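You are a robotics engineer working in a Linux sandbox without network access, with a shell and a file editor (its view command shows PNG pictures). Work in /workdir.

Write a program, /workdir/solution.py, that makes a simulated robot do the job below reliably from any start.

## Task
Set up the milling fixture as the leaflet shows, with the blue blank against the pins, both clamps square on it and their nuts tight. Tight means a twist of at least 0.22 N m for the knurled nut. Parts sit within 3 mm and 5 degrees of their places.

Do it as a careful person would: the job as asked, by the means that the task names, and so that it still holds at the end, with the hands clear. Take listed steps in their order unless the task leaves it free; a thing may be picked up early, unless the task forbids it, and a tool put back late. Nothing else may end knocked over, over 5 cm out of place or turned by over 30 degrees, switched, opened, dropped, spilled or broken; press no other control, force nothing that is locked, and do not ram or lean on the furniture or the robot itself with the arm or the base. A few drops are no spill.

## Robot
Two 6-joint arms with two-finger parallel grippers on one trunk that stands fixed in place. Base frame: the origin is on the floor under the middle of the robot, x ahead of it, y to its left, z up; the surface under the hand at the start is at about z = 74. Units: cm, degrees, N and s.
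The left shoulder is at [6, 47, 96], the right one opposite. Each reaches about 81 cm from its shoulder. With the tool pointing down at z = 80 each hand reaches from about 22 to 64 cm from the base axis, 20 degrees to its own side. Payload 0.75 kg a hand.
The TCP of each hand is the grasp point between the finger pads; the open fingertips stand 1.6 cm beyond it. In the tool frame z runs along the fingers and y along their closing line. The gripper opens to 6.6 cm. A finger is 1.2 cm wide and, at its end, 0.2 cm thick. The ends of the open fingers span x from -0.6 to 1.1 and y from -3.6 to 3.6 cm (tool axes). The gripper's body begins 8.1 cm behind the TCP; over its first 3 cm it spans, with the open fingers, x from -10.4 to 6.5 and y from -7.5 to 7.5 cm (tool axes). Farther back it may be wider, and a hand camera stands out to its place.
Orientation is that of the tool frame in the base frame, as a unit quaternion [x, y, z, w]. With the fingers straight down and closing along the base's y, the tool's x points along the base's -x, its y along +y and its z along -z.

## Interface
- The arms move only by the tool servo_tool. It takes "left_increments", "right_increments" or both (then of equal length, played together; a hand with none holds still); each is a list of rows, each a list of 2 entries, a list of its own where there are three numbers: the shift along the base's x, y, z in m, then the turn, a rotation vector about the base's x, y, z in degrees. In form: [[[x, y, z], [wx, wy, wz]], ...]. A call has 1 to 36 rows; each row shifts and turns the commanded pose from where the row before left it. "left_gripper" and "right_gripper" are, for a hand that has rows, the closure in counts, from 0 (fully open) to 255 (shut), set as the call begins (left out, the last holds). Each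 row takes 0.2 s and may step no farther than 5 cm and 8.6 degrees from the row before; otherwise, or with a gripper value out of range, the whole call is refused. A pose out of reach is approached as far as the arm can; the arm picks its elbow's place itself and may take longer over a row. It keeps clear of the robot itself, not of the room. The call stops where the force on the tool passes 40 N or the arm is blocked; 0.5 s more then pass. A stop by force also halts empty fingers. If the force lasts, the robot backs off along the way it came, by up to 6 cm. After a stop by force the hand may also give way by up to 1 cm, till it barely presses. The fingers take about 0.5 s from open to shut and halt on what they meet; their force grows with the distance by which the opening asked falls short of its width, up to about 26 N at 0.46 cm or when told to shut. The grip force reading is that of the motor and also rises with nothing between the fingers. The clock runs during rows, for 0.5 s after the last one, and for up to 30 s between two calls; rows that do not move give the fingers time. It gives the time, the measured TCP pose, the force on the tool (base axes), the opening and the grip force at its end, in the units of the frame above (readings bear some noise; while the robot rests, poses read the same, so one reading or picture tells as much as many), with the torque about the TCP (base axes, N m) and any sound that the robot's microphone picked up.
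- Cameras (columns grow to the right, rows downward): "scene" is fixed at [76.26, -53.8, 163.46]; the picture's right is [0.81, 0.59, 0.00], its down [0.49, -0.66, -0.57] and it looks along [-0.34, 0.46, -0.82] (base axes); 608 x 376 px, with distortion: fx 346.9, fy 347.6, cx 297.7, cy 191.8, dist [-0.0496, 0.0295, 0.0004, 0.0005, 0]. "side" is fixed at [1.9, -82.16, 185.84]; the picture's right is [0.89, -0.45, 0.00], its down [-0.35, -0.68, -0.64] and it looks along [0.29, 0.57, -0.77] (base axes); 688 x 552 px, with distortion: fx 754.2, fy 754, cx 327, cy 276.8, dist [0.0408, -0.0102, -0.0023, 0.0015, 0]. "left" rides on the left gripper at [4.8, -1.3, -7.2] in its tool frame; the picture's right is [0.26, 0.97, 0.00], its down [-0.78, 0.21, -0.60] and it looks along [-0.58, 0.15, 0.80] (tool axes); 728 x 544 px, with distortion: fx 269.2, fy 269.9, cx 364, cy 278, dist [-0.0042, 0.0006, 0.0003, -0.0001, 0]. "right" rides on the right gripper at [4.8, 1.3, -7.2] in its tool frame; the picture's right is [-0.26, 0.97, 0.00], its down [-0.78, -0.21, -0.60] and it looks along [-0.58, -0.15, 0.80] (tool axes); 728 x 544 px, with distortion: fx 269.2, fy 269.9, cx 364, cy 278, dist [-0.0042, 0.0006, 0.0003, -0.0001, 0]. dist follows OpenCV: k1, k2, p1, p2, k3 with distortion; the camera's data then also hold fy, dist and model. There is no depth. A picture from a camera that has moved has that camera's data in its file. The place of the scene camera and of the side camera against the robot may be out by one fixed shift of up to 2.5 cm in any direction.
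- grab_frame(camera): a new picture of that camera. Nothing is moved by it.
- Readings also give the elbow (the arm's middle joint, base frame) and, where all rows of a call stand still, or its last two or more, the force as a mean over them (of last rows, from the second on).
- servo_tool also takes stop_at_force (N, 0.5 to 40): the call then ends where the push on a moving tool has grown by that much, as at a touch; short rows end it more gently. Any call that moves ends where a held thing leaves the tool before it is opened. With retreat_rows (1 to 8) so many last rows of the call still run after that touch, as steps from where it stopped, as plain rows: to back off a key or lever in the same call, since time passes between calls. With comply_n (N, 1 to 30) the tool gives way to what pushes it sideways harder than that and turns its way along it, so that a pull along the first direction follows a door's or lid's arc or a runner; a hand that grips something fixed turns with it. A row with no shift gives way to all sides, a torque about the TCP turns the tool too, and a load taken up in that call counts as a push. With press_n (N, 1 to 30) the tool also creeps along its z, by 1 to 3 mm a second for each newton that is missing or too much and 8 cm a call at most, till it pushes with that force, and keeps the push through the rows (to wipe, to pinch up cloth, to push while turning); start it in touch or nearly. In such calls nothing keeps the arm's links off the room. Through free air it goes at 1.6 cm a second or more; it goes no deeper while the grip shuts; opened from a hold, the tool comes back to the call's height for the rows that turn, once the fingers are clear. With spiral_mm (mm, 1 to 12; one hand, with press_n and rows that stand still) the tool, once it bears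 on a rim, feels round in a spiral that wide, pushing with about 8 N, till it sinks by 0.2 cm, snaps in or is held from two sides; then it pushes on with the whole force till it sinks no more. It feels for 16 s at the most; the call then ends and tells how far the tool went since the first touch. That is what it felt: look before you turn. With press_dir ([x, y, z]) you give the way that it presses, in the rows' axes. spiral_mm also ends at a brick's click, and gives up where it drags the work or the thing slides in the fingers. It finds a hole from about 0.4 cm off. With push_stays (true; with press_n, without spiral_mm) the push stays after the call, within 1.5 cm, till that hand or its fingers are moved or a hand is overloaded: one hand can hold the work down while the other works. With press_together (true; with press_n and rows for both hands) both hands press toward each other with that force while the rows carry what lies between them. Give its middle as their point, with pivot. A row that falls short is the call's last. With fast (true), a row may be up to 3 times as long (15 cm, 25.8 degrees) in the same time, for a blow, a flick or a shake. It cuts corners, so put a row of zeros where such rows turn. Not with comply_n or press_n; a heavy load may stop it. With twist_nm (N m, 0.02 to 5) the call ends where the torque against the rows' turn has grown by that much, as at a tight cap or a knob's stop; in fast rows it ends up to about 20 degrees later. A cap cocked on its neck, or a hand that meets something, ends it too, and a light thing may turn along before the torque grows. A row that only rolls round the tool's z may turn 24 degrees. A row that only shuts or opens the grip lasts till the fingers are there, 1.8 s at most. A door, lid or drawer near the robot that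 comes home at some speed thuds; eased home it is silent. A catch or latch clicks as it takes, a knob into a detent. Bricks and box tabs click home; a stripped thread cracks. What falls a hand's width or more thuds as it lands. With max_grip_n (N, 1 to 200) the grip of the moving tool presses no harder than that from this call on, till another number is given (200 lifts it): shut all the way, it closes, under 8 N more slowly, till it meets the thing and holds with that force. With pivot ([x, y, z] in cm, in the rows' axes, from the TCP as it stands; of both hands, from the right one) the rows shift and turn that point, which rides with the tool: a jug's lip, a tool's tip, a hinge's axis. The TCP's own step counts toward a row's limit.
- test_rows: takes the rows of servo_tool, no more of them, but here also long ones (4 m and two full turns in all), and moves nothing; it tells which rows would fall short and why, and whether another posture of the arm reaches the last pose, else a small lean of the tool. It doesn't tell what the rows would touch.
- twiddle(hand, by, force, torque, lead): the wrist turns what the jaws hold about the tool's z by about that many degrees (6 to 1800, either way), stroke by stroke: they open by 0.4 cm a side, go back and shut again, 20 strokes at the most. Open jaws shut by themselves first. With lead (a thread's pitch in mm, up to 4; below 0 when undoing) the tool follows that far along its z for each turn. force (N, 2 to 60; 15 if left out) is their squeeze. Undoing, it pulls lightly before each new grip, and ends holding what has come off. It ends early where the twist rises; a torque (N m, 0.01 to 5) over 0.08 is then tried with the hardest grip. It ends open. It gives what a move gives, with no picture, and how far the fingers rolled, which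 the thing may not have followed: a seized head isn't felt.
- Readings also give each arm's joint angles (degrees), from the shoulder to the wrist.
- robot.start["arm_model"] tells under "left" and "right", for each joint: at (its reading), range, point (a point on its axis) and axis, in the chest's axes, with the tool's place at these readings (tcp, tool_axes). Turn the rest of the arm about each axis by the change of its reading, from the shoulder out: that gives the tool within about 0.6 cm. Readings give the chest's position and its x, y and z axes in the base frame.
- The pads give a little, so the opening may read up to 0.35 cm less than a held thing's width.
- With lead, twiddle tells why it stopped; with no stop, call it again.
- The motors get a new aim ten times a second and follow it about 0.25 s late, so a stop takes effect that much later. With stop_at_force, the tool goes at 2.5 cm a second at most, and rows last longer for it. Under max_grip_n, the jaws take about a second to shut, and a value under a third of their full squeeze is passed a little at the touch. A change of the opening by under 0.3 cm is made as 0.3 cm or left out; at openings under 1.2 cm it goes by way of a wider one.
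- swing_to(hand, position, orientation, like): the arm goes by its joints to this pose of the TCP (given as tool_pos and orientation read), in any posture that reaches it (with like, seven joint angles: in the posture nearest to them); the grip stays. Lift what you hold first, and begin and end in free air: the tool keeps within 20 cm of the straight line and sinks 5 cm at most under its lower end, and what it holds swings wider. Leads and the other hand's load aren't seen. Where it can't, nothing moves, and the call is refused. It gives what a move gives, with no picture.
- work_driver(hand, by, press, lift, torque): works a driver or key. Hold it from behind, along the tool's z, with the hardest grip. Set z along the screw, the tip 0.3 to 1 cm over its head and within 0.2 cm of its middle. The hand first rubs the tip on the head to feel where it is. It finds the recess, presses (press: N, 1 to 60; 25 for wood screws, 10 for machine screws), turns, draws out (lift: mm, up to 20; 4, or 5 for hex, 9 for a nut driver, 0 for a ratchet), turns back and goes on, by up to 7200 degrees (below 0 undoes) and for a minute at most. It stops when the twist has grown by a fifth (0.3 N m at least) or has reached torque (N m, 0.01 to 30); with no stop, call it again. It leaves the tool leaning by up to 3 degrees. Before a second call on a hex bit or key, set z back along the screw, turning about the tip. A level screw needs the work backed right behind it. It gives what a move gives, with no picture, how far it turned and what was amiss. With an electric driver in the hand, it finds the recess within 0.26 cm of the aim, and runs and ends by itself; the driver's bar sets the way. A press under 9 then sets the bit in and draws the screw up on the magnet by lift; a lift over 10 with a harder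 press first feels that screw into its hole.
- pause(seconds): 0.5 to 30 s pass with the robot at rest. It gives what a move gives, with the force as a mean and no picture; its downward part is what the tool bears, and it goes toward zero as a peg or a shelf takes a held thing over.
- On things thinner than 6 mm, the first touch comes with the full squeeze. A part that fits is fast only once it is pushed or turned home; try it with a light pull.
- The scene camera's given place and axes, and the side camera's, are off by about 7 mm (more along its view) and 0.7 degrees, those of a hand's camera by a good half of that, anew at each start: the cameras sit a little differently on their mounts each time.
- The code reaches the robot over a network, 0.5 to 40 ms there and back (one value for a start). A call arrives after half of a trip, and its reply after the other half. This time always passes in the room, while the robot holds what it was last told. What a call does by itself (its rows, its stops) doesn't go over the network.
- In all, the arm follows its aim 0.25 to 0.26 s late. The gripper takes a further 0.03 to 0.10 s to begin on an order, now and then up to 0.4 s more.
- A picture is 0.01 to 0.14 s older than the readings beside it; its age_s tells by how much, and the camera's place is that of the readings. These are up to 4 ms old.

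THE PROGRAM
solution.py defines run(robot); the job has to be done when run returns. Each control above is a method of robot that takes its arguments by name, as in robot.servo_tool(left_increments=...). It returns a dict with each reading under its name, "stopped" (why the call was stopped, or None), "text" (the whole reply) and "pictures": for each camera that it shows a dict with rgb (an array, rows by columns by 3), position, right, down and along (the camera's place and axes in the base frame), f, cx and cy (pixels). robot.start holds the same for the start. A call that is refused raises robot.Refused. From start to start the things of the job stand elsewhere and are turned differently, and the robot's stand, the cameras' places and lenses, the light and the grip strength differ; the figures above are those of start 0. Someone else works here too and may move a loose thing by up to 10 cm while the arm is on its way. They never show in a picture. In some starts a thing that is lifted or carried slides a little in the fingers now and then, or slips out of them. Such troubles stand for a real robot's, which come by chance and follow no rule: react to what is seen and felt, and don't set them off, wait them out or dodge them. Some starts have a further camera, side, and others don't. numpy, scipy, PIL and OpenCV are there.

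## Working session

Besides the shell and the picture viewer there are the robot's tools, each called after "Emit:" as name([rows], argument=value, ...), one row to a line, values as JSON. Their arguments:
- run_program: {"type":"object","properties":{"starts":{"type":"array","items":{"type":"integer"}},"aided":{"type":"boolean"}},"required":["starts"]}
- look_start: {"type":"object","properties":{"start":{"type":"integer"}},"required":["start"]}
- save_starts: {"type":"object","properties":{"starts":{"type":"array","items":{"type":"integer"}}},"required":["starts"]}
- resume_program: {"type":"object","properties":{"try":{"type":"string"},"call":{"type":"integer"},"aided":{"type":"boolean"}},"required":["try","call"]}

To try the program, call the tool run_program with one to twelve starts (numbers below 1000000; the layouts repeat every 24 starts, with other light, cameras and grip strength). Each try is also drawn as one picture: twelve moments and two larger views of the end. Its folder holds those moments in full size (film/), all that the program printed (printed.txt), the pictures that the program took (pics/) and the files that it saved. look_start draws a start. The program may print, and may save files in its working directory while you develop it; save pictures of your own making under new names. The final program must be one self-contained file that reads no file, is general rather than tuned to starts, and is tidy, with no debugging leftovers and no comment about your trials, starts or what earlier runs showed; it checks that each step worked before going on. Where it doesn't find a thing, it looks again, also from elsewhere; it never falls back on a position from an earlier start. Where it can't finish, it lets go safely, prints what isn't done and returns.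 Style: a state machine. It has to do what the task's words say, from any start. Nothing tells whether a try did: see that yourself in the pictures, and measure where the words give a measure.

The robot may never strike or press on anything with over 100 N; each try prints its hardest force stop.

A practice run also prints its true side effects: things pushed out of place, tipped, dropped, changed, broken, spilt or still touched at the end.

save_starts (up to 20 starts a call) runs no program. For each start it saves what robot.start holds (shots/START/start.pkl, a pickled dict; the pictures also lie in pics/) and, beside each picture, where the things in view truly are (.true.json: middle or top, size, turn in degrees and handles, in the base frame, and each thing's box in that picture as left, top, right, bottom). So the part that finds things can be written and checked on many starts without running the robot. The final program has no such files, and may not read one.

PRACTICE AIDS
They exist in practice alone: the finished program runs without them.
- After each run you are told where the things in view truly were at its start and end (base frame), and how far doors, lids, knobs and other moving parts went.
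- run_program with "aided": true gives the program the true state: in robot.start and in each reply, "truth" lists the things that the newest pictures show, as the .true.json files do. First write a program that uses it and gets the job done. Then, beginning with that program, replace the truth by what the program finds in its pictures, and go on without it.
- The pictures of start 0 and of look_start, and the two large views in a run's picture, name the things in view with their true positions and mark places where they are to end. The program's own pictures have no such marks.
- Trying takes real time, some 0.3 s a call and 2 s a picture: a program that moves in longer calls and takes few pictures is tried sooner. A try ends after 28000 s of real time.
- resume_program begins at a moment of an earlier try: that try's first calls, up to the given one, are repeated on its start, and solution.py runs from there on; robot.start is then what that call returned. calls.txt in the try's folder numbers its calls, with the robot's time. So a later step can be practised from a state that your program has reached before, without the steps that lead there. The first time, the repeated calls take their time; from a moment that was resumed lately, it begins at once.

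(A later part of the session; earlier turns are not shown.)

```bash
cd /workdir; cat src/60_job.py
```

```text
# ---------------------------------------------------------------- the job

class State(enum.Enum):
    SURVEY = enum.auto()
    CHOOSE = enum.auto()
    SEARCH = enum.auto()
    DRAG = enum.auto()
    PICK = enum.auto()
    PLACE = enum.auto()
    THREAD = enum.auto()
    TIGHTEN = enum.auto()
    CHECK = enum.auto()
    INSPECT = enum.auto()
    RECOVER = enum.auto()
    FINISH = enum.auto()
    DONE = enum.auto()


class Job:
    """The state machine; each state is a method that gives the next state."""

    PATIENCE = 26
    SEEN = 0.36

    def __init__(self, robot):
        self.link = Link(robot)
        self.arms = list(self.link.arms.values())
        self.world = self.hand = self.part = self.plan = self.left_in = self.lost = None
        self.hands, self.steps, self.seated, self.tight, self.phantoms = {}, [], [], [], []
        self.rounds, self.troubles = collections.Counter(), collections.Counter()
        self.state = State.SURVEY

    def run(self):
        while self.state is not State.DONE:
            if self.state in (State.CHOOSE, State.RECOVER):
                self.rounds[len(self.seated)] += 1
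                if self.rounds[len(self.seated)] > self.PATIENCE:
                    self.state = State.FINISH
            try:
                self.state = getattr(self, self.state.name.lower())()
            except (Trouble, np.linalg.LinAlgError) as trouble:
                print(f"{self.state.name.lower()}: {trouble}")
                self.troubles[self.part] += 1
                if self.state in (State.PICK, State.PLACE, State.CHECK) and isinstance(self.plan, Carry):
                    self.plan.arm.failed.append(self.plan.pick if self.state is State.PICK else self.plan.drop)
                self.state = State.DONE if self.state is State.FINISH else State.RECOVER

    # ----- helpers

    @property
    def step(self):
        return self.steps[len(self.seated)]

    def loose(self, *kinds):
        return [part for part in self.world.of_kind(*kinds) if part not in self.seated]

    def goal_of(self, part):
        return next(place for kind, place in self.steps[len(self.seated):] if kind == part.kind)

    def use(self, arm):
        """Make one hand the working one, with the other out of its way."""
        for other in self.hands.values():
            if other.arm is not arm:
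                other.park()
        self.hand = self.hands[arm]
        return self.hand

    def believed(self, found):
        """The things found, less those that were twice looked for in vain at the same place; doubtful ones last."""
        def doubts(thing):
            return sum(other.kind == thing.kind and overlap(thing, other) for other in self.phantoms)

        return sorted([thing for thing in found if doubts(thing) < 2], key=doubts)

    def take_stock(self, views, kinds):
        """Find anew the things of some kinds that are not yet in their places."""
        world = self.world
        world.things = [thing for thing in world.things if thing not in self.loose(*kinds)]
        for kind, count in COUNTS.items():
            missing = count - len(world.of_kind(kind))
            if missing and kind in kinds:
                found = find(world, views, kind, np.array([55, 0, world.bench]), (33, 59))
                world.things += self.believed(found)[:missing]

    def views_of(self, spot):
        """Pictures of a spot from three sides."""
        hand, views = self.use(min(self.arms, key=lambda arm: np.linalg.norm(arm.shoulder - spot))), []
        for swivel in (0, 35, -35):
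            heading = hand.arm.bearing(spot) + swivel * DEG
            tool = view_pose(hand.arm, spot, 24, heading, 5 * DEG, self.world.bench + 14)
            if tool is not None:
                hand.travel(tool, **hand.arm.opened(FULL_OPENING))
                views.append(hand.look(spot))
        return views

    def lose(self, part):
        self.lost = part
        self.world.things.remove(part)
        return State.SEARCH

    def look_again(self, part):
        """Fit a resting part in a close picture; gives how it has moved, or None where it is not there."""
        before, view = part.pose, self.hand.look(part.middle)
        faint = not is_upright(before) and before[2, 3] > self.world.bench + 2
        support = fit_resting(part, [view], self.world.bodies(part), 0.9, min(0.25, 0.8 / part.shape.radius))
        if support > (0.17 if faint else 0.27):
            return part.pose @ inverse(before)
        self.phantoms.append(Thing(part.kind, before))
        return None

    # ----- states

    def survey(self):
        """Calibrate both arms on the plate and look over the bench."""
        survey, views = Survey(self.arms, BENCH), []
        for arm in self.arms:
            arm.swing(posted(arm, PARKED))
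        for arm in self.arms:
            views += calibrate(arm, survey) + scan(arm, LOOKOUTS[1:])
        self.world = World(survey.plate)
        for arm in self.arms:
            arm.wood = wood_colour([arm.place(view) for view in views if view.arm is arm], self.world.bench)
        self.world.outline = bench_outline(self.world, views)
        self.hands = {arm: Hand(arm, self.world) for arm in self.arms}
        self.steps = leaflet_steps(survey.plate)
        self.take_stock(views, COUNTS)
        return State.CHOOSE

    def choose(self):
        """Pick the part for the leaflet's next step, or one that is in its way, and plan how to move it."""
        if len(self.seated) == len(self.steps):
            return State.INSPECT
        kind, place = self.step
        room = [Thing(kind, shifted(place.pose, rise * UP)) for rise in (0, place.entry)]
        parts = [part for part in self.loose(*HEIGHTS) if any(overlap(part, taken) for taken in room)]
        for self.part in parts:
            if kind == self.part.kind == "nut" and on_axis(self.part, place):
                return State.TIGHTEN
            if kind == self.part.kind and sits(self.part, place):
                self.seated.append(self.part)
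                return State.CHOOSE
        parts = parts or self.loose(kind)
        if not parts:
            return State.SEARCH
        parts.sort(key=lambda part: np.linalg.norm(part.middle - place.pose[:3, 3])
                   + 60 * (part.kind in PEGS and not is_upright(part.pose)) + 50 * (self.troubles[part] // 2))
        for self.part in parts:
            goal = self.goal_of(self.part)
            self.plan = plan_carry(self.world, self.arms, self.part, goal, direct=self.part.kind == kind)
            draggable = self.part.kind in PERIODS and self.part.pose[2, 3] < self.world.bench + 0.8
            if draggable and (self.plan is None or self.plan.cost > 14):
                self.plan = plan_drag(self.world, self.arms, self.part) or self.plan
            if self.plan:
                return State.PICK if isinstance(self.plan, Carry) else State.DRAG
        print(f"choose: no hand can get at the {self.part.kind}")
        self.rounds[len(self.seated)] += 4
        self.phantoms.append(Thing(self.part.kind, self.part.pose))
        return self.lose(self.part)

    def search(self):
        """Look for a missing part: first near where it was lost, then all over the bench, then on the plate."""
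        world, kind, views, lost, self.lost = self.world, self.step[0], [], self.lost, None
        if lost:
            kind, spot = lost.kind, np.r_[lost.middle[:2], world.bench]
            views = self.views_of(spot)
            found = self.believed(find(world, views, kind, spot, (15, 15))) if views else []
            if found:
                world.things.append(found[0])
                return State.CHOOSE
        swivel = (15, -15, 0)[self.rounds[len(self.seated)] % 3]
        for arm in self.arms:
            self.use(arm).travel(posted(arm, LOOKOUTS[0]))
            views += scan(arm, LOOKOUTS, swivel)
        self.take_stock(views, ("stand", "board", kind))
        if len(world.of_kind(kind)) < COUNTS[kind]:
            for top in world.of_kind(*TOPS):
                world.things += self.believed(find_on_top(world, self.views_of(top.middle), kind, top))[:1]
                if len(world.of_kind(kind)) == COUNTS[kind]:
                    break
        if not self.loose(kind):
            self.take_stock(views, COUNTS)
        if not self.loose(kind):
            self.rounds[len(self.seated)] += 5
            self.phantoms.clear()
            raise Trouble(f"no {kind} is to be seen")
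        return State.CHOOSE

    def drag(self):
        """Draw a part in with the shut fingertips on its top."""
        plan, part = self.plan, self.part
        hand, before = self.use(plan.arm), part.middle
        hand.travel(shifted(plan.start, HOVER * UP), **plan.arm.opened(0))
        change = self.look_again(part)
        if change is None:
            return self.lose(part)
        if np.linalg.norm(part.middle - before) > 0.8:
            return State.CHOOSE
        plan.arm.line(shifted(plan.start, carry(change, plan.start[:3, 3]) - plan.start[:3, 3]), 1.0, free=False)
        plan.arm.press(6, 1.2 * plan.stroke)
        hand.lift(HOVER)
        part.pose = change @ plan.result
        return self.lose(part)

    def pick(self):
        """Go over the part, see that it is still there, and take it."""
        plan, part = self.plan, self.part
        hand, before = self.use(plan.arm), part.middle
        hand.travel(shifted(plan.pick, HOVER * UP), **plan.arm.opened(plan.opening))
        change = self.look_again(part)
        if change is None:
            return self.lose(part)
        tool = change @ plan.pick
        if np.linalg.norm(part.middle - before) > 0.8 or plan.arm.solve(tool, 3 * DEG) is None:
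            return State.CHOOSE
        hand.take(part, tool, plan.hold.span)
        hand.lift(HOVER)
        return State.PLACE

    def place(self):
        """Bring the held part to its place, and let it go there."""
        hand, place, kind = self.hand, self.plan.place, self.part.kind
        self.left_in, final = place, place is self.step[1]
        aside = place.pose[:3, :3] @ [0.4, -0.6, 0] if final and kind == "blank" else np.zeros(3)
        over = shifted(place.pose, aside + (place.entry + (1.3 if place.entry else 2.3)) * UP)
        hand.travel(hand.tool_for(over, self.plan.drop))
        if place.entry:
            hand.enter(place)
        else:
            hand.align(shifted(over, -0.5 * UP))
        if kind == "nut" and final:
            return State.THREAD
        if not place.release:
            hand.lay(shifted(place.pose, aside), final)
        self.part.pose = place.pose
        if aside.any():
            hand.push_home(place, self.plan.leaving)
        else:
            hand.let_go(self.plan.leaving)
        hand.lift(HOVER)
        return State.CHECK

    def thread(self):
        """Start the held nut on its thread."""
        hand, place, nut = self.hand, self.step[1], self.part
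        arm, nut.pose = hand.arm, hand.held_pose
        hold = inverse(arm.pose) @ frame(nut.pose[:3, 3], rot_z(heading_of(arm.pose)))
        wrench = Wrench(self.world, arm, nut, place, hold)
        wrench.height = hand.above(place)
        try:
            wrench.turn(max(wrench.heading - 60 * DEG, wrench.headings.min(initial=wrench.heading - 10 * DEG)), 0.15)
        finally:
            hand.let_go(NUT_OPENING)
        hand.lift(HOVER)
        return State.CHECK

    def tighten(self):
        """Run the nut down its stud, stroke by stroke, and pull it up tight."""
        nut, place = self.part, self.step[1]
        ways = [(Wrench(self.world, arm, nut, place, hold.pose), hold.cost)
                for arm in self.arms for hold in holds_of("nut")]
        wrench = max(ways, key=lambda way: min(len(way[0].headings), 30) - 6 * way[1])[0]
        if len(wrench.headings) < 5:
            raise Trouble("no hand can turn the nut")
        arm, hand, turned = wrench.arm, self.use(wrench.arm), 0.0
        wrench.height = nut.pose[2, 3] - place.pose[2, 3]
        hand.travel(shifted(wrench.tool(wrench.headings[0]), HOVER * UP), **arm.opened(NUT_OPENING))
        arm.line(wrench.tool(wrench.headings[0]), 1.0)
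        try:
            while nut not in self.tight and turned < (3 if wrench.height > 0.62 else 10) * 2 * np.pi:
                low = wrench.height < 0.22
                first, last = wrench.middle(13 if low else 99)[[0, -1]]
                wrench.go_back(first)
                if fit_placed(nut, place, [hand.look(wrench.seat)], self.world.bodies(nut)) > self.SEEN:
                    wrench.height = nut.pose[2, 3] - place.pose[2, 3]
                wrench.grip(first)
                free = wrench.turn(last, 0.1, twist_nm=0.15 if low else 0.25) and arm.torque < 0.27
                turned += first - last
                wrench.height = max(0.0, wrench.height - PITCH * (first - last) / (2 * np.pi))
                if not free and wrench.pull_up() > TIGHT:
                    self.tight.append(nut)
        finally:
            nut.pose = shifted(place.pose, wrench.height * UP)
            hand.let_go(NUT_OPENING)
        hand.lift(HOVER)
        if nut not in self.tight and wrench.height > 0.62:
            print("tighten: the nut has not caught its thread")
            self.plan = plan_carry(self.world, self.arms, nut, place)
            return State.PICK if self.plan else State.CHOOSE
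        self.left_in = place
        return State.CHECK

    def check(self):
        """See whether the part rests where it was put, if need be from more sides."""
        part, place = self.part, self.left_in
        final, spot, bodies = place is self.step[1], place.pose[:3, 3], self.world.bodies(self.part)
        if not final and not place.entry:
            return self.lose(part) if self.look_again(part) is None else State.CHOOSE
        riding = part.kind == "nut" and part not in self.tight
        seen = fit_placed(part, place, [self.hand.look(spot)], bodies) > self.SEEN
        if not seen or not (riding or sits(part, place)):
            views = self.views_of(spot)
            seen = fit_placed(part, place, views, bodies) > self.SEEN
            seen = seen or (place.release and fit_cocked(part, place, views, bodies) > self.SEEN)
        if not seen:
            print(f"check: the {part.kind} is not where it was put")
            return self.lose(part)
        if not riding:
            if not sits(part, place):
                self.tight = [nut for nut in self.tight if nut is not part]
                raise Trouble(f"the {part.kind} does not sit in its place")
            part.pose = place.pose if place.release else part.pose
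            self.seated += [part] if final else []
        return State.CHOOSE

    def inspect(self):
        """See that the blank and the clamps have kept their places while the nuts were tightened."""
        views = self.views_of(self.world.plate[:3, 3] + 2 * UP)
        for part, (kind, place) in zip(self.seated, self.steps):
            if kind in PERIODS:
                if fit_placed(part, place, views, self.world.bodies(part)) < self.SEEN or not sits(part, place, 1.4):
                    print(f"not done: a {kind} has not kept its place")
        return State.FINISH

    def recover(self):
        """After any trouble: get the hand clear, then go on with the part if it is still held, or look for it."""
        hand = self.hand
        if hand is None:
            return State.CHOOSE if self.steps else State.SURVEY
        part = hand.part
        hand.arm.get_in_step()
        if part and part.kind == "nut" and hand.has_entered(self.step[1], -0.08, 0.35):
            self.left_in = self.step[1]
            hand.let_go(NUT_OPENING)
            hand.lift(HOVER)
            return State.CHECK
        if not hand.holds():
            if part:
                part.pose = hand.held_pose
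                hand.let_go(max(hand.arm.width + 1, self.plan.leaving))
            hand.lift(HOVER)
            return self.lose(part) if part else State.CHOOSE
        hand.lift(HOVER)
        if self.troubles[part] % 4:
            hand.measure_grasp(hand.look(hand.held_pose[:3, 3]))
            part.pose = hand.held_pose
            direct = part.kind == self.step[0] and self.troubles[part] % 4 < 3
            held = hand.arm, Hold(hand.grasp, 0, span=hand.span)
            plan = plan_carry(self.world, self.arms, part, self.goal_of(part), held, direct)
            if plan:
                self.plan = plan
                return State.PLACE
        hand.set_down(central_spots(self.world, self.arms))
        return self.lose(part)

    def finish(self):
        """Put down what is held, take the hands away and tell what is not done."""
        if not self.steps:
            print("not done: the plate was not found, so no part is in its place")
        for kind, _ in self.steps[len(self.seated):]:
            print(f"not done: a {kind} is not in its place")
        for hand in self.hands.values():
            if hand.part:
                hand.set_down(central_spots(self.world, self.arms))
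            hand.park()
        return State.DONE


def run(robot):
    Job(robot).run()
```

```bash
cd /workdir; cat src/30_shapes.py; cat dev/build.sh dev/exp.sh dev/hook.py dev/t.py
```

```text
# ---------------------------------------------------------------- shapes

def circle(radius, height, count=24):
    angles = (np.arange(count) + 0.5) * 2 * np.pi / count
    return np.c_[radius * np.cos(angles), radius * np.sin(angles), np.full(count, height)]


def box(xs, ys, zs):
    return np.array(list(itertools.product(xs, ys, zs)), float)


def rectangle(xs, ys, height):
    return box(xs, ys, [height])[[0, 1, 3, 2]]


def between(start, end, spacing):
    count = max(1, round(np.linalg.norm(np.subtract(end, start)) / spacing))
    return start + np.subtract(end, start) * ((np.arange(count) + 0.5) / count)[:, None]


class Shape:
    """A body made of convex solids, with the edges by which a camera knows it."""

    def __init__(self, spacing=0.2):
        self.spacing = spacing
        self.solids, self.barrels = [], []
        self.corners, self.points, self.tangents = np.zeros((3, 0, 3))

    def solid(self, corners):
        self.solids.append(np.unique(ConvexHull(corners).equations.round(3), axis=0))
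        self.corners = np.vstack([self.corners, corners])
        self.middle = (self.corners.min(axis=0) + self.corners.max(axis=0)) / 2
        self.radius = np.linalg.norm(self.corners - self.middle, axis=1).max()
        return self

    def edges(self, starts, ends):
        for start, end in zip(starts, ends):
            points = between(start, end, self.spacing)
            self.points = np.vstack([self.points, points])
            self.tangents = np.vstack([self.tangents, np.tile(unit(end - start), (len(points), 1))])
        return self

    def loop(self, corners):
        return self.edges(corners, np.roll(corners, -1, axis=0))

    def rim(self, radius, height):
        return self.loop(circle(radius, height, max(16, round(2 * np.pi * radius / self.spacing))))

    def barrel(self, radius, bottom, top):
        self.barrels.append((radius, between([0, 0, bottom], [0, 0, top], self.spacing)))
        return self.solid(np.vstack([circle(radius, bottom, 16), circle(radius, top, 16)]))

    def cap(self, radius, top, bevel):
        """The chamfered end of a barrel."""
        rings = [circle(radius, top - 0.5, 16), circle(radius, top - bevel, 16), circle(radius - bevel, top, 16)]
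        return self.solid(np.vstack(rings)).rim(radius - bevel, top)

    def prism(self, near, far):
        return self.solid(np.vstack([near, far])).loop(near).loop(far).edges(near, far)

    def block(self, xs, ys, zs):
        return self.prism(rectangle(xs, ys, zs[0]), rectangle(xs, ys, zs[1]))

    def skin(self):
        """Points on the body that anything running into it would meet."""
        sides = [axis[::2] + offset for radius, axis in self.barrels for offset in circle(radius, 0, 8)]
        return np.vstack([self.points[::2], *sides])

    def distance(self, points):
        """How far points in the shape's frame lie outside it, at the least."""
        return np.min([(points @ planes[:, :3].T + planes[:, 3]).max(axis=-1) for planes in self.solids], axis=0)

    def hides(self, points, eye, margin):
        """Which points lie behind the shape, grown by a margin; all in the shape's frame."""
        hidden = np.zeros(len(points), bool)
        for planes in self.solids:
            gap = points @ planes[:, :3].T + planes[:, 3] - margin
            slope = (eye - points) @ planes[:, :3].T
            cross = -gap / np.where(slope == 0, 1e-9, slope)
            enter = np.where(slope < 0, cross, 0).max(axis=1).clip(min=0)
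            hidden |= enter < np.where(slope >= 0, cross, 1).min(axis=1).clip(max=1)
        return hidden

    def outline(self, eye):
        """Points and directions of the edges and silhouettes seen from an eye; all in the shape's frame."""
        points, tangents = [self.points], [self.tangents]
        for radius, axis in self.barrels:
            turn = np.arccos(min(1, radius / max(np.hypot(*eye[:2]), 1e-6)))
            for angle in np.arctan2(eye[1], eye[0]) + np.array([turn, -turn]):
                points.append(axis + radius * np.array([np.cos(angle), np.sin(angle), 0]))
                tangents.append(np.tile(UP, (len(axis), 1)))
        points, tangents = np.vstack(points), np.vstack(tangents)
        seen = ~self.hides(points, eye, -0.015) & (np.abs((unit(eye - points) * tangents).sum(axis=1)) < 0.97)
        return points[seen], tangents[seen]


SHANK, HEAD_RADIUS, SHANK_RADIUS = 1.4, 0.7, 0.39


def peg_shape(length, bevel):
    tip, neck = 0.12, SHANK + 0.04
    shape = Shape(0.16).barrel(SHANK_RADIUS, tip, neck).barrel(HEAD_RADIUS, neck, length - bevel)
    return shape.rim(SHANK_RADIUS, tip).rim(HEAD_RADIUS, neck).cap(HEAD_RADIUS, length, bevel)


def nut_shape():
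    """A knurled disc on a hub."""
    shape = Shape(0.25).barrel(0.9, 0, 0.58).barrel(1.51, 0.58, 1.64)
    return shape.cap(1.51, 1.7, 0.06).rim(1.51, 0.58).rim(0.48, 1.7)


def clamp_shape():
    """A strap clamp, its slot on the z axis and its nose toward -x."""
    side = np.array([[-2.8, 0, 0], [5.2, 0, 0], [5.2, 0, 1.2], [-1.5, 0, 1.2], [-2.8, 0, 0.5]])
    slot = circle(0.475, 1.2, 16)
    slot[:, 0] += 0.25 * np.sign(slot[:, 0])
    return Shape(0.25).prism(side - [0, 1.2, 0], side + [0, 1.2, 0]).loop(slot)


def finger_shape(side):
    """A finger, its pad in the plane y = 0."""
    shape = Shape(0.5)
    sections = [rectangle(xs, side * np.array(ys), z) for xs, ys, z in (
        ((-0.2, 0.95), (0, 0.2), 1.6), ((-2.2, 2.15), (0.5, 2.5), -4.0), ((-2.6, 3.3), (0.6, 2.9), -5.2),
        ((-2.0, 3.0), (0.7, 2.9), -7.3))]
    for near, far in zip(sections, sections[1:]):
        shape.prism(near, far)
    return shape


def plate_shape():
    shape = Shape(0.5).block((-8, 8), (-12, 12), (-PLATE_HEIGHT, 0))
    for corner in box((-6.7, 6.7), (-10.7, 10.7), [0]):
        shape.prism(corner + circle(0.7, 0, 8), corner + circle(0.7, 0.7, 8))
    return shape


def board_shape():
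    shape = Shape(0.5).block((-6, 6), (-2.5, 2.5), (0, 0.8))
    for x in (-3, 3):
        shape.solid(np.vstack([circle(0.8, 0.8, 8), circle(0.8, 1.7, 8)]) + [x, 0, 0])
    return shape


def leaflet_shape():
    """A sheet that leans back from its foot on the y axis, with the base under it."""
    sheet = np.array([[0, -21, 0.3], [0, 21, 0.3], [14.1, 21, 26.7], [14.1, -21, 26.7]])
    shape = Shape(0.8).solid(np.vstack([sheet, rectangle((0, 19.5), (-21, 21), 0)])).loop(sheet)
    shape.skin = np.vstack([between(a, b, 2) for a, b in zip(between(*sheet[:2], 2), between(*sheet[:1:-1], 2))])
    return shape


def palm_shape():
    """The gripper behind its fingers: rail, camera, bracket and motor."""
    shape = Shape().solid(box((-3, 3.5), (-7.5, 7.5), (-11, -7.3))).solid(box((3.5, 6.8), (-3, 3), (-11, -6.3)))
    return shape.solid(box((-10.4, 0), (-3, 3), (-15, -9))).solid(box((-4.5, 5), (-4.5, 4.5), (-24, -11)))


SHAPES = {
    "button": peg_shape(2.6, 0.06),
    "pin": peg_shape(3.6, 0.2),
    "post": peg_shape(3.8, 0.06),
    "blank": Shape(0.4).block((-1.9, 1.9), (-7.5, 7.5), (0, 1.2)),
    "clamp": clamp_shape(),
    "washer": Shape().barrel(1.1, 0, 0.4).rim(1.1, 0.38).rim(1.1, 0.02).rim(0.44, 0.38),
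    "nut": nut_shape(),
    "stud": Shape().barrel(0.39, 0, 4.85).rim(0.39, 4.85),
    "stand": Shape(0.7).block((-7, 7), (-7.5, 7.5), (0, 2.2)),
    "board": board_shape(),
    "plate": plate_shape(),
    "leaflet": leaflet_shape(),
}
FINGERS, PALM = {side: finger_shape(side) for side in (1, -1)}, palm_shape()


def fingers_at(tool, opening):
    return [(FINGERS[side], tool @ frame([0, side * opening / 2, 0])) for side in FINGERS]


# ---------------------------------------------------------------- fitting shapes to pictures

def edge_field(view):
    """Per pixel, how clear an edge runs through it, as a vector at twice the angle of the edge's normal."""
    if view.field is None:
        tone = np.log(cv2.GaussianBlur(view.rgb.astype(np.float32), (0, 0), 0.8) + 25)
        tone += 4 * (tone - tone.mean(axis=2, keepdims=True))
        dx, dy = cv2.Sobel(tone, -1, 1, 0, scale=1 / 8), cv2.Sobel(tone, -1, 0, 1, scale=1 / 8)
        doubled = np.stack([(dx * dx - dy * dy).mean(axis=2), 2 * (dx * dy).mean(axis=2)], axis=-1)
        size = np.linalg.norm(doubled, axis=2) + 1e-9
        ridge = np.maximum(np.sqrt(size) - 0.9 * cv2.GaussianBlur(np.sqrt(size), (0, 0), 2.0), 0)
        view.field = doubled * (ridge / (ridge + 0.008) / size)[..., None]
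    return view.field


def in_sight(view, points, bodies):
    """Which points are in the picture and hidden neither by the hand's fingers nor by the given bodies."""
    pixels = view.project(points)
    seen = np.all((pixels > 4) & (pixels < np.array(view.rgb.shape[1::-1]) - 5), axis=1)
    seen &= (points - view.eye) @ view.pose[:3, 2] > 2
    way = unit(points.mean(axis=0) - view.eye)
    spread = np.linalg.norm(points - points.mean(axis=0), axis=1).max()
    for shape, pose in [*view.fingers, *bodies]:
        if np.linalg.norm(np.cross(carry(pose, shape.middle) - view.eye, way)) < shape.radius + spread:
            back = inverse(pose)
            seen &= ~shape.hides(carry(back, points + 0.15 * unit(view.eye - points)), carry(back, view.eye), 0.04)
    return seen


class Trace:
    """A shape's outline in a picture, and how it moves when the shape does."""

    def __init__(self, view, shape, pose, bodies=()):
        self.view = view
        points, tangents = shape.outline(carry(inverse(pose), view.eye))
        points, tangents = carry(pose, points), tangents @ pose[:3, :3].T
        seen = in_sight(view, points, bodies)
        self.points, self.share = points[seen], seen.mean()
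        self.pixels = view.project(self.points)
        self.along = unit(view.project(self.points + 0.01 * tangents[seen]) - self.pixels)
        self.normals = self.along[:, ::-1] * [1, -1]

    def motion(self, freedoms, pivot):
        """Pixels moved per unit of each freedom: freedom by point by axis."""
        moved = self.points + 0.01 * (freedoms[:, None, :3] + np.cross(freedoms[:, None, 3:], self.points - pivot))
        return (self.view.project(moved) - self.pixels) / 0.01

    def support(self, pixels):
        """How well edges in the picture bear out each point, from -1 to 1."""
        x, y = self.normals.T
        return (sample(edge_field(self.view), pixels, 0) * np.stack([x * x - y * y, 2 * x * y], axis=1)).sum(axis=-1)

    def steps(self, offsets):
        """The change of colour across the outline, at offsets along its normals."""
        across = np.r_[offsets - 0.6, offsets + 0.6][:, None, None] * self.normals[:, None, None]
        along = np.array([-1.0, 0, 1.0])[:, None] * self.along[:, None, None]
        colours = sample(self.view.rgb.astype(np.float32), self.pixels[:, None, None] + across + along, 0).mean(axis=2)
        step = np.linalg.norm(colours[:, :len(offsets)] - colours[:, len(offsets):], axis=-1)
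        return step / (step.max(axis=1, keepdims=True) + 0.06 * (colours.mean(axis=(1, 2))[:, None] + 25))


def traces_of(shape, pose, views, bodies):
    return [trace for trace in (Trace(view, shape, pose, bodies) for view in views) if len(trace.points) >= 8]


def support_of(traces):
    return np.concatenate([trace.support(trace.pixels) for trace in traces]).mean() if traces else 0.0


def moved(pose, step, pivot):
    return frame(pivot + step[:3], rot(step[3:])) @ shifted(pose, -pivot)


def search(shape, pose, views, freedoms, bodies=(), pivot=None):
    """The best supported pose within one unit of each freedom (a row of shift and turn)."""
    pivot = carry(pose, shape.middle) if pivot is None else pivot
    traces = traces_of(shape, pose, views, bodies)
    if not traces:
        return pose
    motions = [trace.motion(freedoms, pivot) for trace in traces]
    counts = np.max([np.linalg.norm(motion, axis=2).mean(axis=1) for motion in motions], axis=0) / 1.2
    counts = np.ceil(counts / max(1, (np.prod(2 * counts + 1) / 4000) ** (1 / len(counts)))).astype(int)
    grid = np.array(list(itertools.product(*[np.linspace(-1, 1, 2 * count + 1) for count in counts])))
    total = sum(trace.support(trace.pixels + np.tensordot(grid, motion, 1)).sum(axis=1)
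                for trace, motion in zip(traces, motions))
    total = total / sum(len(trace.points) for trace in traces) - 0.02 * (grid ** 2).sum(axis=1)
    return moved(pose, grid[total.argmax()] @ freedoms, pivot)


def refine(shape, pose, views, freedoms, bodies=(), pivot=None):
    """Fit a pose that is right to about two pixels; gives it with its support."""
    pivot = carry(pose, shape.middle) if pivot is None else pivot
    offsets, total = np.arange(-3.5, 3.6, 0.5), np.zeros(len(freedoms))
    for width in (1.5, 1.0):
        traces = traces_of(shape, pose, views, bodies)
        if not traces:
            return pose, 0.0
        design = np.vstack([(trace.motion(freedoms, pivot) * trace.normals).sum(axis=2).T for trace in traces])
        steps = np.vstack([trace.steps(offsets) for trace in traces]) ** 3
        change = np.zeros(len(freedoms))
        for _ in range(10):
            weights = steps * np.exp(-0.5 * ((offsets - (design @ change)[:, None]) / width) ** 2)
            mass = weights.sum(axis=1) + 1e-9
            weighted = design.T * mass / (mass + 0.5)
            change = np.linalg.solve(weighted @ design + 8 * np.eye(len(change)),
                                     weighted @ (weights @ offsets / mass) - 8 * total)
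        pose, total = moved(pose, change @ freedoms, pivot), total + change
    return pose, support_of(traces_of(shape, pose, views, bodies))


def fit_shape(shape, pose, views, coarse, fine, bodies, pivot=None):
    """Search within coarse freedoms and refine within fine ones; a long shape is also tried along its length."""
    def fit_from(start):
        for span in (1, 0.35):
            start = search(shape, start, views, coarse * span, bodies, pivot)
        return refine(shape, start, views, fine, bodies, pivot)

    best, sizes = fit_from(pose), np.ptp(shape.corners, axis=0)
    if sizes.max() > 3 * np.median(sizes):
        along = np.r_[3.5 * best[0][:3, sizes.argmax()], 0, 0, 0]
        other = fit_from(search(shape, best[0], views, along[None], bodies))
        best = other if other[1] > best[1] + 0.03 else best
    return best


def level_freedoms(shift, turn=0.0, rise=0.0):
    sizes = np.array([shift, shift, rise, 0, 0, turn])
    return np.diag(sizes)[sizes > 0]
#!/bin/bash
# build.sh extra...  -> solution.py
cd /workdir; cat src/*.py "$@" > solution.py; cat src/*.py dev/rec.py dev/t.py > dev/sol.py; python3 -m py_compile solution.py
#!/bin/bash
cd /workdir; sed '/^def run(robot):/,$d' dev/hook.py > /tmp/h.py; echo "CANDS=$1" > /tmp/p.py; bash dev/build.sh dev/rec.py dev/t.py /tmp/h.py /tmp/p.py dev/x31.py

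# ---- development only: logging hooks
def desc(T):
    return f"{T[:3,3].round(2)} h{np.arctan2(-T[0,1],T[1,1])/DEG:.0f} l{np.arctan2(-T[2,0],-T[2,2])/DEG:.0f}"
def wrapfn(owner,name,after=None,before=None):
    f=getattr(owner,name) if owner else globals()[name]
    def g(*a,**k):
        b=before(*a,**k) if before else None
        r=f(*a,**k)
        if after: after(r,b,*a,**k)
        return r
    setattr(owner,name,g) if owner else globals().__setitem__(name,g)
LAST={}
def hook():
    def st(name):
        f=getattr(Job,name)
        def g(job):
            try:
                if name in('choose','thread','tighten','recover','search','inspect'): save(job)
            except Exception as e: log('SAVE FAILED',e)
            t0=time.process_time()
            try: r=f(job)
            except Trouble as e: log('!!! TROUBLE',name,e); raise
            if name=='choose' and r is State.PICK: p=job.plan; log('=====',len(job.seated),job.part.kind,job.part.middle,p.arm.side,f'cost {p.cost:.1f} open {p.opening:.1f}/{p.leaving:.1f}','pick',desc(p.pick),'drop',desc(p.drop),'' if p.place is job.step[1] else 'RELAY',f'cpu {time.process_time()-t0:.0f}')
            elif name=='choose' and r is State.DRAG: p=job.plan; log('===== DRAG',job.part.kind,job.part.middle,p.arm.side,p.cost,desc(p.start),p.stroke)
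            elif name in('survey','search'): log(name,'->',r.name,job.world.plate[:3,3],[(t.kind,*t.middle.round(1).tolist()) for t in job.world.things[3:] if t not in job.seated and (name=='survey' or t.kind==job.step[0])])
            elif name in('recover','finish','drag','tighten','inspect') or r is State.SEARCH: log(name,'->',r.name)
            return r
        setattr(Job,name,g)
    for s in State:
        if s.name!='DONE': st(s.name.lower())
    wrapfn(Arm,'look',lambda v,b,a:(setattr(v,'n',REC.n),LAST.update(view=v)))
    def la(r,b,job,part):
        v=LAST['view']; s=LAST['support']; t=twist(b,part.pose); log(' see',job.state.name,part.kind,f'{s:.2f}',mm(t[:3]),f'{t[5]/DEG:.1f}','trim',mm(job.hand.arm.trim))
        draw(v,[(part.shape,part.pose)],part.middle,half=70 if part.shape.radius<3 else 200,scale=2.9 if part.shape.radius<3 else 1.015,text=f'{job.state.name} {s:.2f}')
    wrapfn(Job,'look_again',la,lambda job,part:part.pose)
    def fp(r,b,part,place,views,bodies):
        t=twist(place.pose,part.pose); log(' see',f'PLACED{len(views)}',part.kind,f'{r:.2f}',mm(t[:3]),f'{t[5]/DEG:.1f}')
        for v in views[:2]: draw(v,[(part.shape,part.pose)],part.middle,half=70 if part.shape.radius<3 else 200,scale=2.9 if part.shape.radius<3 else 1.015,text=f'placed {r:.2f}')
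    wrapfn(None,'fit_placed',fp); wrapfn(None,'fit_cocked',fp)
    wrapfn(None,'find_on_top',lambda r,b,w,v,k,base:log(' NOTE on top',base.kind,[t.middle for t in r],f'cpu {time.process_time()-b:.0f}'),lambda *a:time.process_time())
    wrapfn(None,'fit_shape',lambda r,b,*a,**k:LAST.update(support=r[1],fits=LAST.get('fits',[])[-12:]+[r[1]]))
    wrapfn(None,'fit_held',lambda r,b,*a,**k:LAST.update(held=r[1]))
    def tn(r,b,w,h,sink=0,**k):
        if k or sink: log(' turn',w.arm.side,f'{b/DEG:.0f}>{h/DEG:.0f} at {w.heading/DEG:.0f} height {w.height:.2f}',w.arm.torque,w.arm.width,mm(((w.arm.pose@w.hold)[:3,3]-w.seat)@w.arm.pose[:3,:3])[:2],'' if r else w.arm.link.reading['stopped'][:60])
    wrapfn(Wrench,'turn',tn,lambda w,*a,**k:w.heading)
    wrapfn(Wrench,'short_stroke',lambda r,b,w,h:log(' short',r,w.arm.width,w.arm.link.reading[w.arm.side+'_gripper_force']))
    wrapfn(Wrench,'pull_up',lambda r,b,w:log(' NOTE pulled up',float(r),desc(w.arm.pose),'arc',len(w.headings)*7.5))
    wrapfn(Hand,'set_down',lambda r,b,h,s:log(' NOTE set down',desc(h.arm.pose)))
    f=Hand.measure_grasp
    def mg(h,v):
        b=h.grasp; LAST['fits']=[]; LAST['held']=0
        try: f(h,v)
        finally:
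            t=twist(b,h.grasp); s=LAST['held']; log(' held',f'{s:.2f}',mm(carry(h.grasp@inverse(b),FINGERTIP)-FINGERTIP),(t[3:]/DEG).round(1),'trim',mm(h.arm.trim),'w',h.arm.width,[round(float(x),2) for x in LAST['fits']] if len(LAST['fits'])>4 or s<.4 else '')
            sh=h.part.shape; draw(v,[(sh,v.tool@h.grasp)],carry(v.tool,FINGERTIP),half=70 if sh.radius<3 else 200,scale=2.9 if sh.radius<3 else 1.015,text=f'held {s:.2f}')
    Hand.measure_grasp=mg
    def off(h,pose): return mm((h.held_pose-pose)[:3,3]),(twist(h.tool_for(pose,h.arm.pose),h.arm.pose)[3:]/DEG).round(1),'F',np.array(h.arm.link.reading[h.arm.side+'_force'])
    wrapfn(Hand,'align',lambda r,b,h,p:log(' aligned',*off(h,p)))
    wrapfn(Hand,'bring',lambda r,b,h,p,*a,**k:log(' brought',*off(h,p)))
    wrapfn(Hand,'enter',lambda r,b,h,p:log(' entered',*off(h,p.pose)))
    wrapfn(Hand,'take',lambda r,b,h,p,t,sp:log(' took'+(' NOTE rough' if sp else ''),mm((carry(h.arm.pose,FINGERTIP)-carry(t,FINGERTIP))@t[:3,:3]),'w',h.arm.width))
    wrapfn(Hand,'travel',lambda r,b,h,g,**k:log(' at',mm((h.arm.pose-g)[:3,3])) if np.abs((h.arm.pose-g)[:3,3]).max()>.35 else 0)
    wrapfn(Arm,'press',lambda r,b,a,*x,**k:log(' press',mm((a.pose-b)[:3,3]),a.link.reading['stopped'][:60] if a.link.reading['stopped'] else None),lambda a,*x,**k:a.pose)
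def go(job):
    globals()['print']=lambda *a:(log('PRINT',*a),a[0].startswith('not done') and not LAST.get('told') and (LAST.update(told=1),builtins.print(*a)))
    try: job.run()
    except Exception as e: log(traceback.format_exc()); builtins.print('CRASH',repr(e)[:100])
def run(robot):
    global REC
    REC=Rec(robot); hook(); go(Job(REC))

# ---- development only: helpers for experiments
SHOTS=[]; CLASSES=('Arm','Link','View','Survey','Thing','World','Job','Hold','Place','Carry','Drag','Step','Hand','State','Wrench')
def draw(view,items,centre,half=70,scale=2.9,text=''):
    c=view.project(centre); M=np.array([[scale,0,(half-c[0])*scale],[0,scale,(half-c[1])*scale]]); n=int(2*half*scale)
    im=cv2.warpAffine(view.rgb,M,(n,n),flags=cv2.INTER_CUBIC); im=np.uint8(255*(im/255)**.75)
    for k,(shape,pose) in enumerate(items):
        for p in (Trace(view,shape,pose).pixels@M[:,:2].T+M[:,2])[::2]: cv2.circle(im,(int(p[0]*16),int(p[1]*16)),16,[(0,255,0),(255,0,255)][k%2],-1,cv2.LINE_AA,4)
    text=f'{REC.n} {text}'; cv2.putText(im,text,(4,16),0,.5,(0,0,0),3); cv2.putText(im,text,(4,16),0,.5,(255,255,0),1)
    cv2.imwrite(f'dbg_{REC.n:04d}_{len(SHOTS):03d}.jpg',im[...,::-1]); SHOTS.append(1)
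class Pick(pickle.Pickler):
    def persistent_id(s,o):
        if isinstance(o,Rec): return 'robot'
        for k,v in [*SHAPES.items(),*FINGERS.items()]:
            if o is v: return ('shape',k)
class Unpick(pickle.Unpickler):
    def persistent_load(s,i): return REC if i=='robot' else {**SHAPES,**FINGERS}[i[1]]
    def find_class(s,m,n): return globals()[n] if n in CLASSES else super().find_class(m,n)
def save(obj,name=''):
    import io
    main=sys.modules.setdefault(Arm.__module__,type(sys)('m'))
    for n in CLASSES:
        if n in globals(): setattr(main,n,globals()[n])
    f=io.BytesIO(); Pick(f).dump(obj); open(f'state_{REC.n:04d}{name}.pkz','wb').write(zlib.compress(f.getvalue()))
def load(data):
    import io
    obj=Unpick(io.BytesIO(zlib.decompress(data))).load()
    for a in (obj[0] if isinstance(obj,tuple) else obj.link).arms.values(): 
        a.__dict__.setdefault('trim',np.zeros(3)); a.__dict__.setdefault('failed',[])
        if a.__dict__.pop('sense',None) is not None: a.lag=np.array([[0, 0.3, 0, 0], [-1.28, 0.18, 0.58, -0.9], [-0.6, 0.3, 0.15, -1.0],[-0.9, 0.15, 0, -2], [-0.6, 0.1, 0, -2], [0, 0.3, 0, 0]])*DEG
    return obj
def resume(robot,path,n):
    global REC
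    REC=Rec(robot,n); obj=load(open('/workdir/runs/'+path,'rb').read()); link=obj[0] if isinstance(obj,tuple) else obj.link
    if 'left_tool_pos' in robot.start: link.reading=robot.start; [a.update() for a in link.arms.values()]
    return obj
def truth_things(world,s):
    import glob,json
    th={}
    for f in glob.glob(f'/workdir/shots/{s}/pics/*.true.json'):
        for t in json.load(open(f))['things']: th[(t['name'],tuple(t['centre']))]=t
    for t in th.values():
        k={'rest button':'button','locating pin':'pin','heel post':'post','blued blank':'blank','strap clamp':'clamp','thick washer':'washer','knurled nut':'nut','pin stand':'stand','washer board':'board'}[t['name']]
        R=rot_z((t['yaw']+(90 if k in('blank','clamp') else 0))*DEG)
        P=frame([*t['centre'][:2],t['foot_top_z'][0]-74+world.bench],R)@frame([-SHAPES[k].middle[0],0,0])
        world.things.append(Thing(k,P))
def mm(v): return (np.array(v)*10).round(1)
def resume_any(robot,cands):
    """cands: (run, call, ...) ; picks the one whose recorded time matches"""
    best=None
    for c in cands:
        f=open(f'/workdir/runs/{c[0]}/calls.pkl','rb'); t=None
        try:
            while True:
                name,n,kw,r=pickle.load(f)
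                if n<=c[1] and 'time' in r: t=r
        except EOFError: pass
        d=abs(t['time']-robot.start.get('time',t['time']))+sum(np.abs(np.array(t[k])-robot.start[k]).sum() for k in ('left_tool_pos','right_tool_pos') if k in robot.start)
        if 'pictures' in robot.start and robot.start['pictures']:
            p=list(robot.start['pictures'].values())[0]; q=list(r_at(c).get('pictures',{}).values())
            d+=abs(p['f']-q[0]['f'])*100 if q else 1e3
        if best is None or d<best[0]: best=(d,c)
    c=best[1]; return resume(robot,f'{c[0]}/state_{c[1]:04d}.pkz',c[1]),c
def r_at(c):
    f=open(f'/workdir/runs/{c[0]}/calls.pkl','rb')
    while True:
        name,n,kw,r=pickle.load(f)
        if n==c[1]: return r
```

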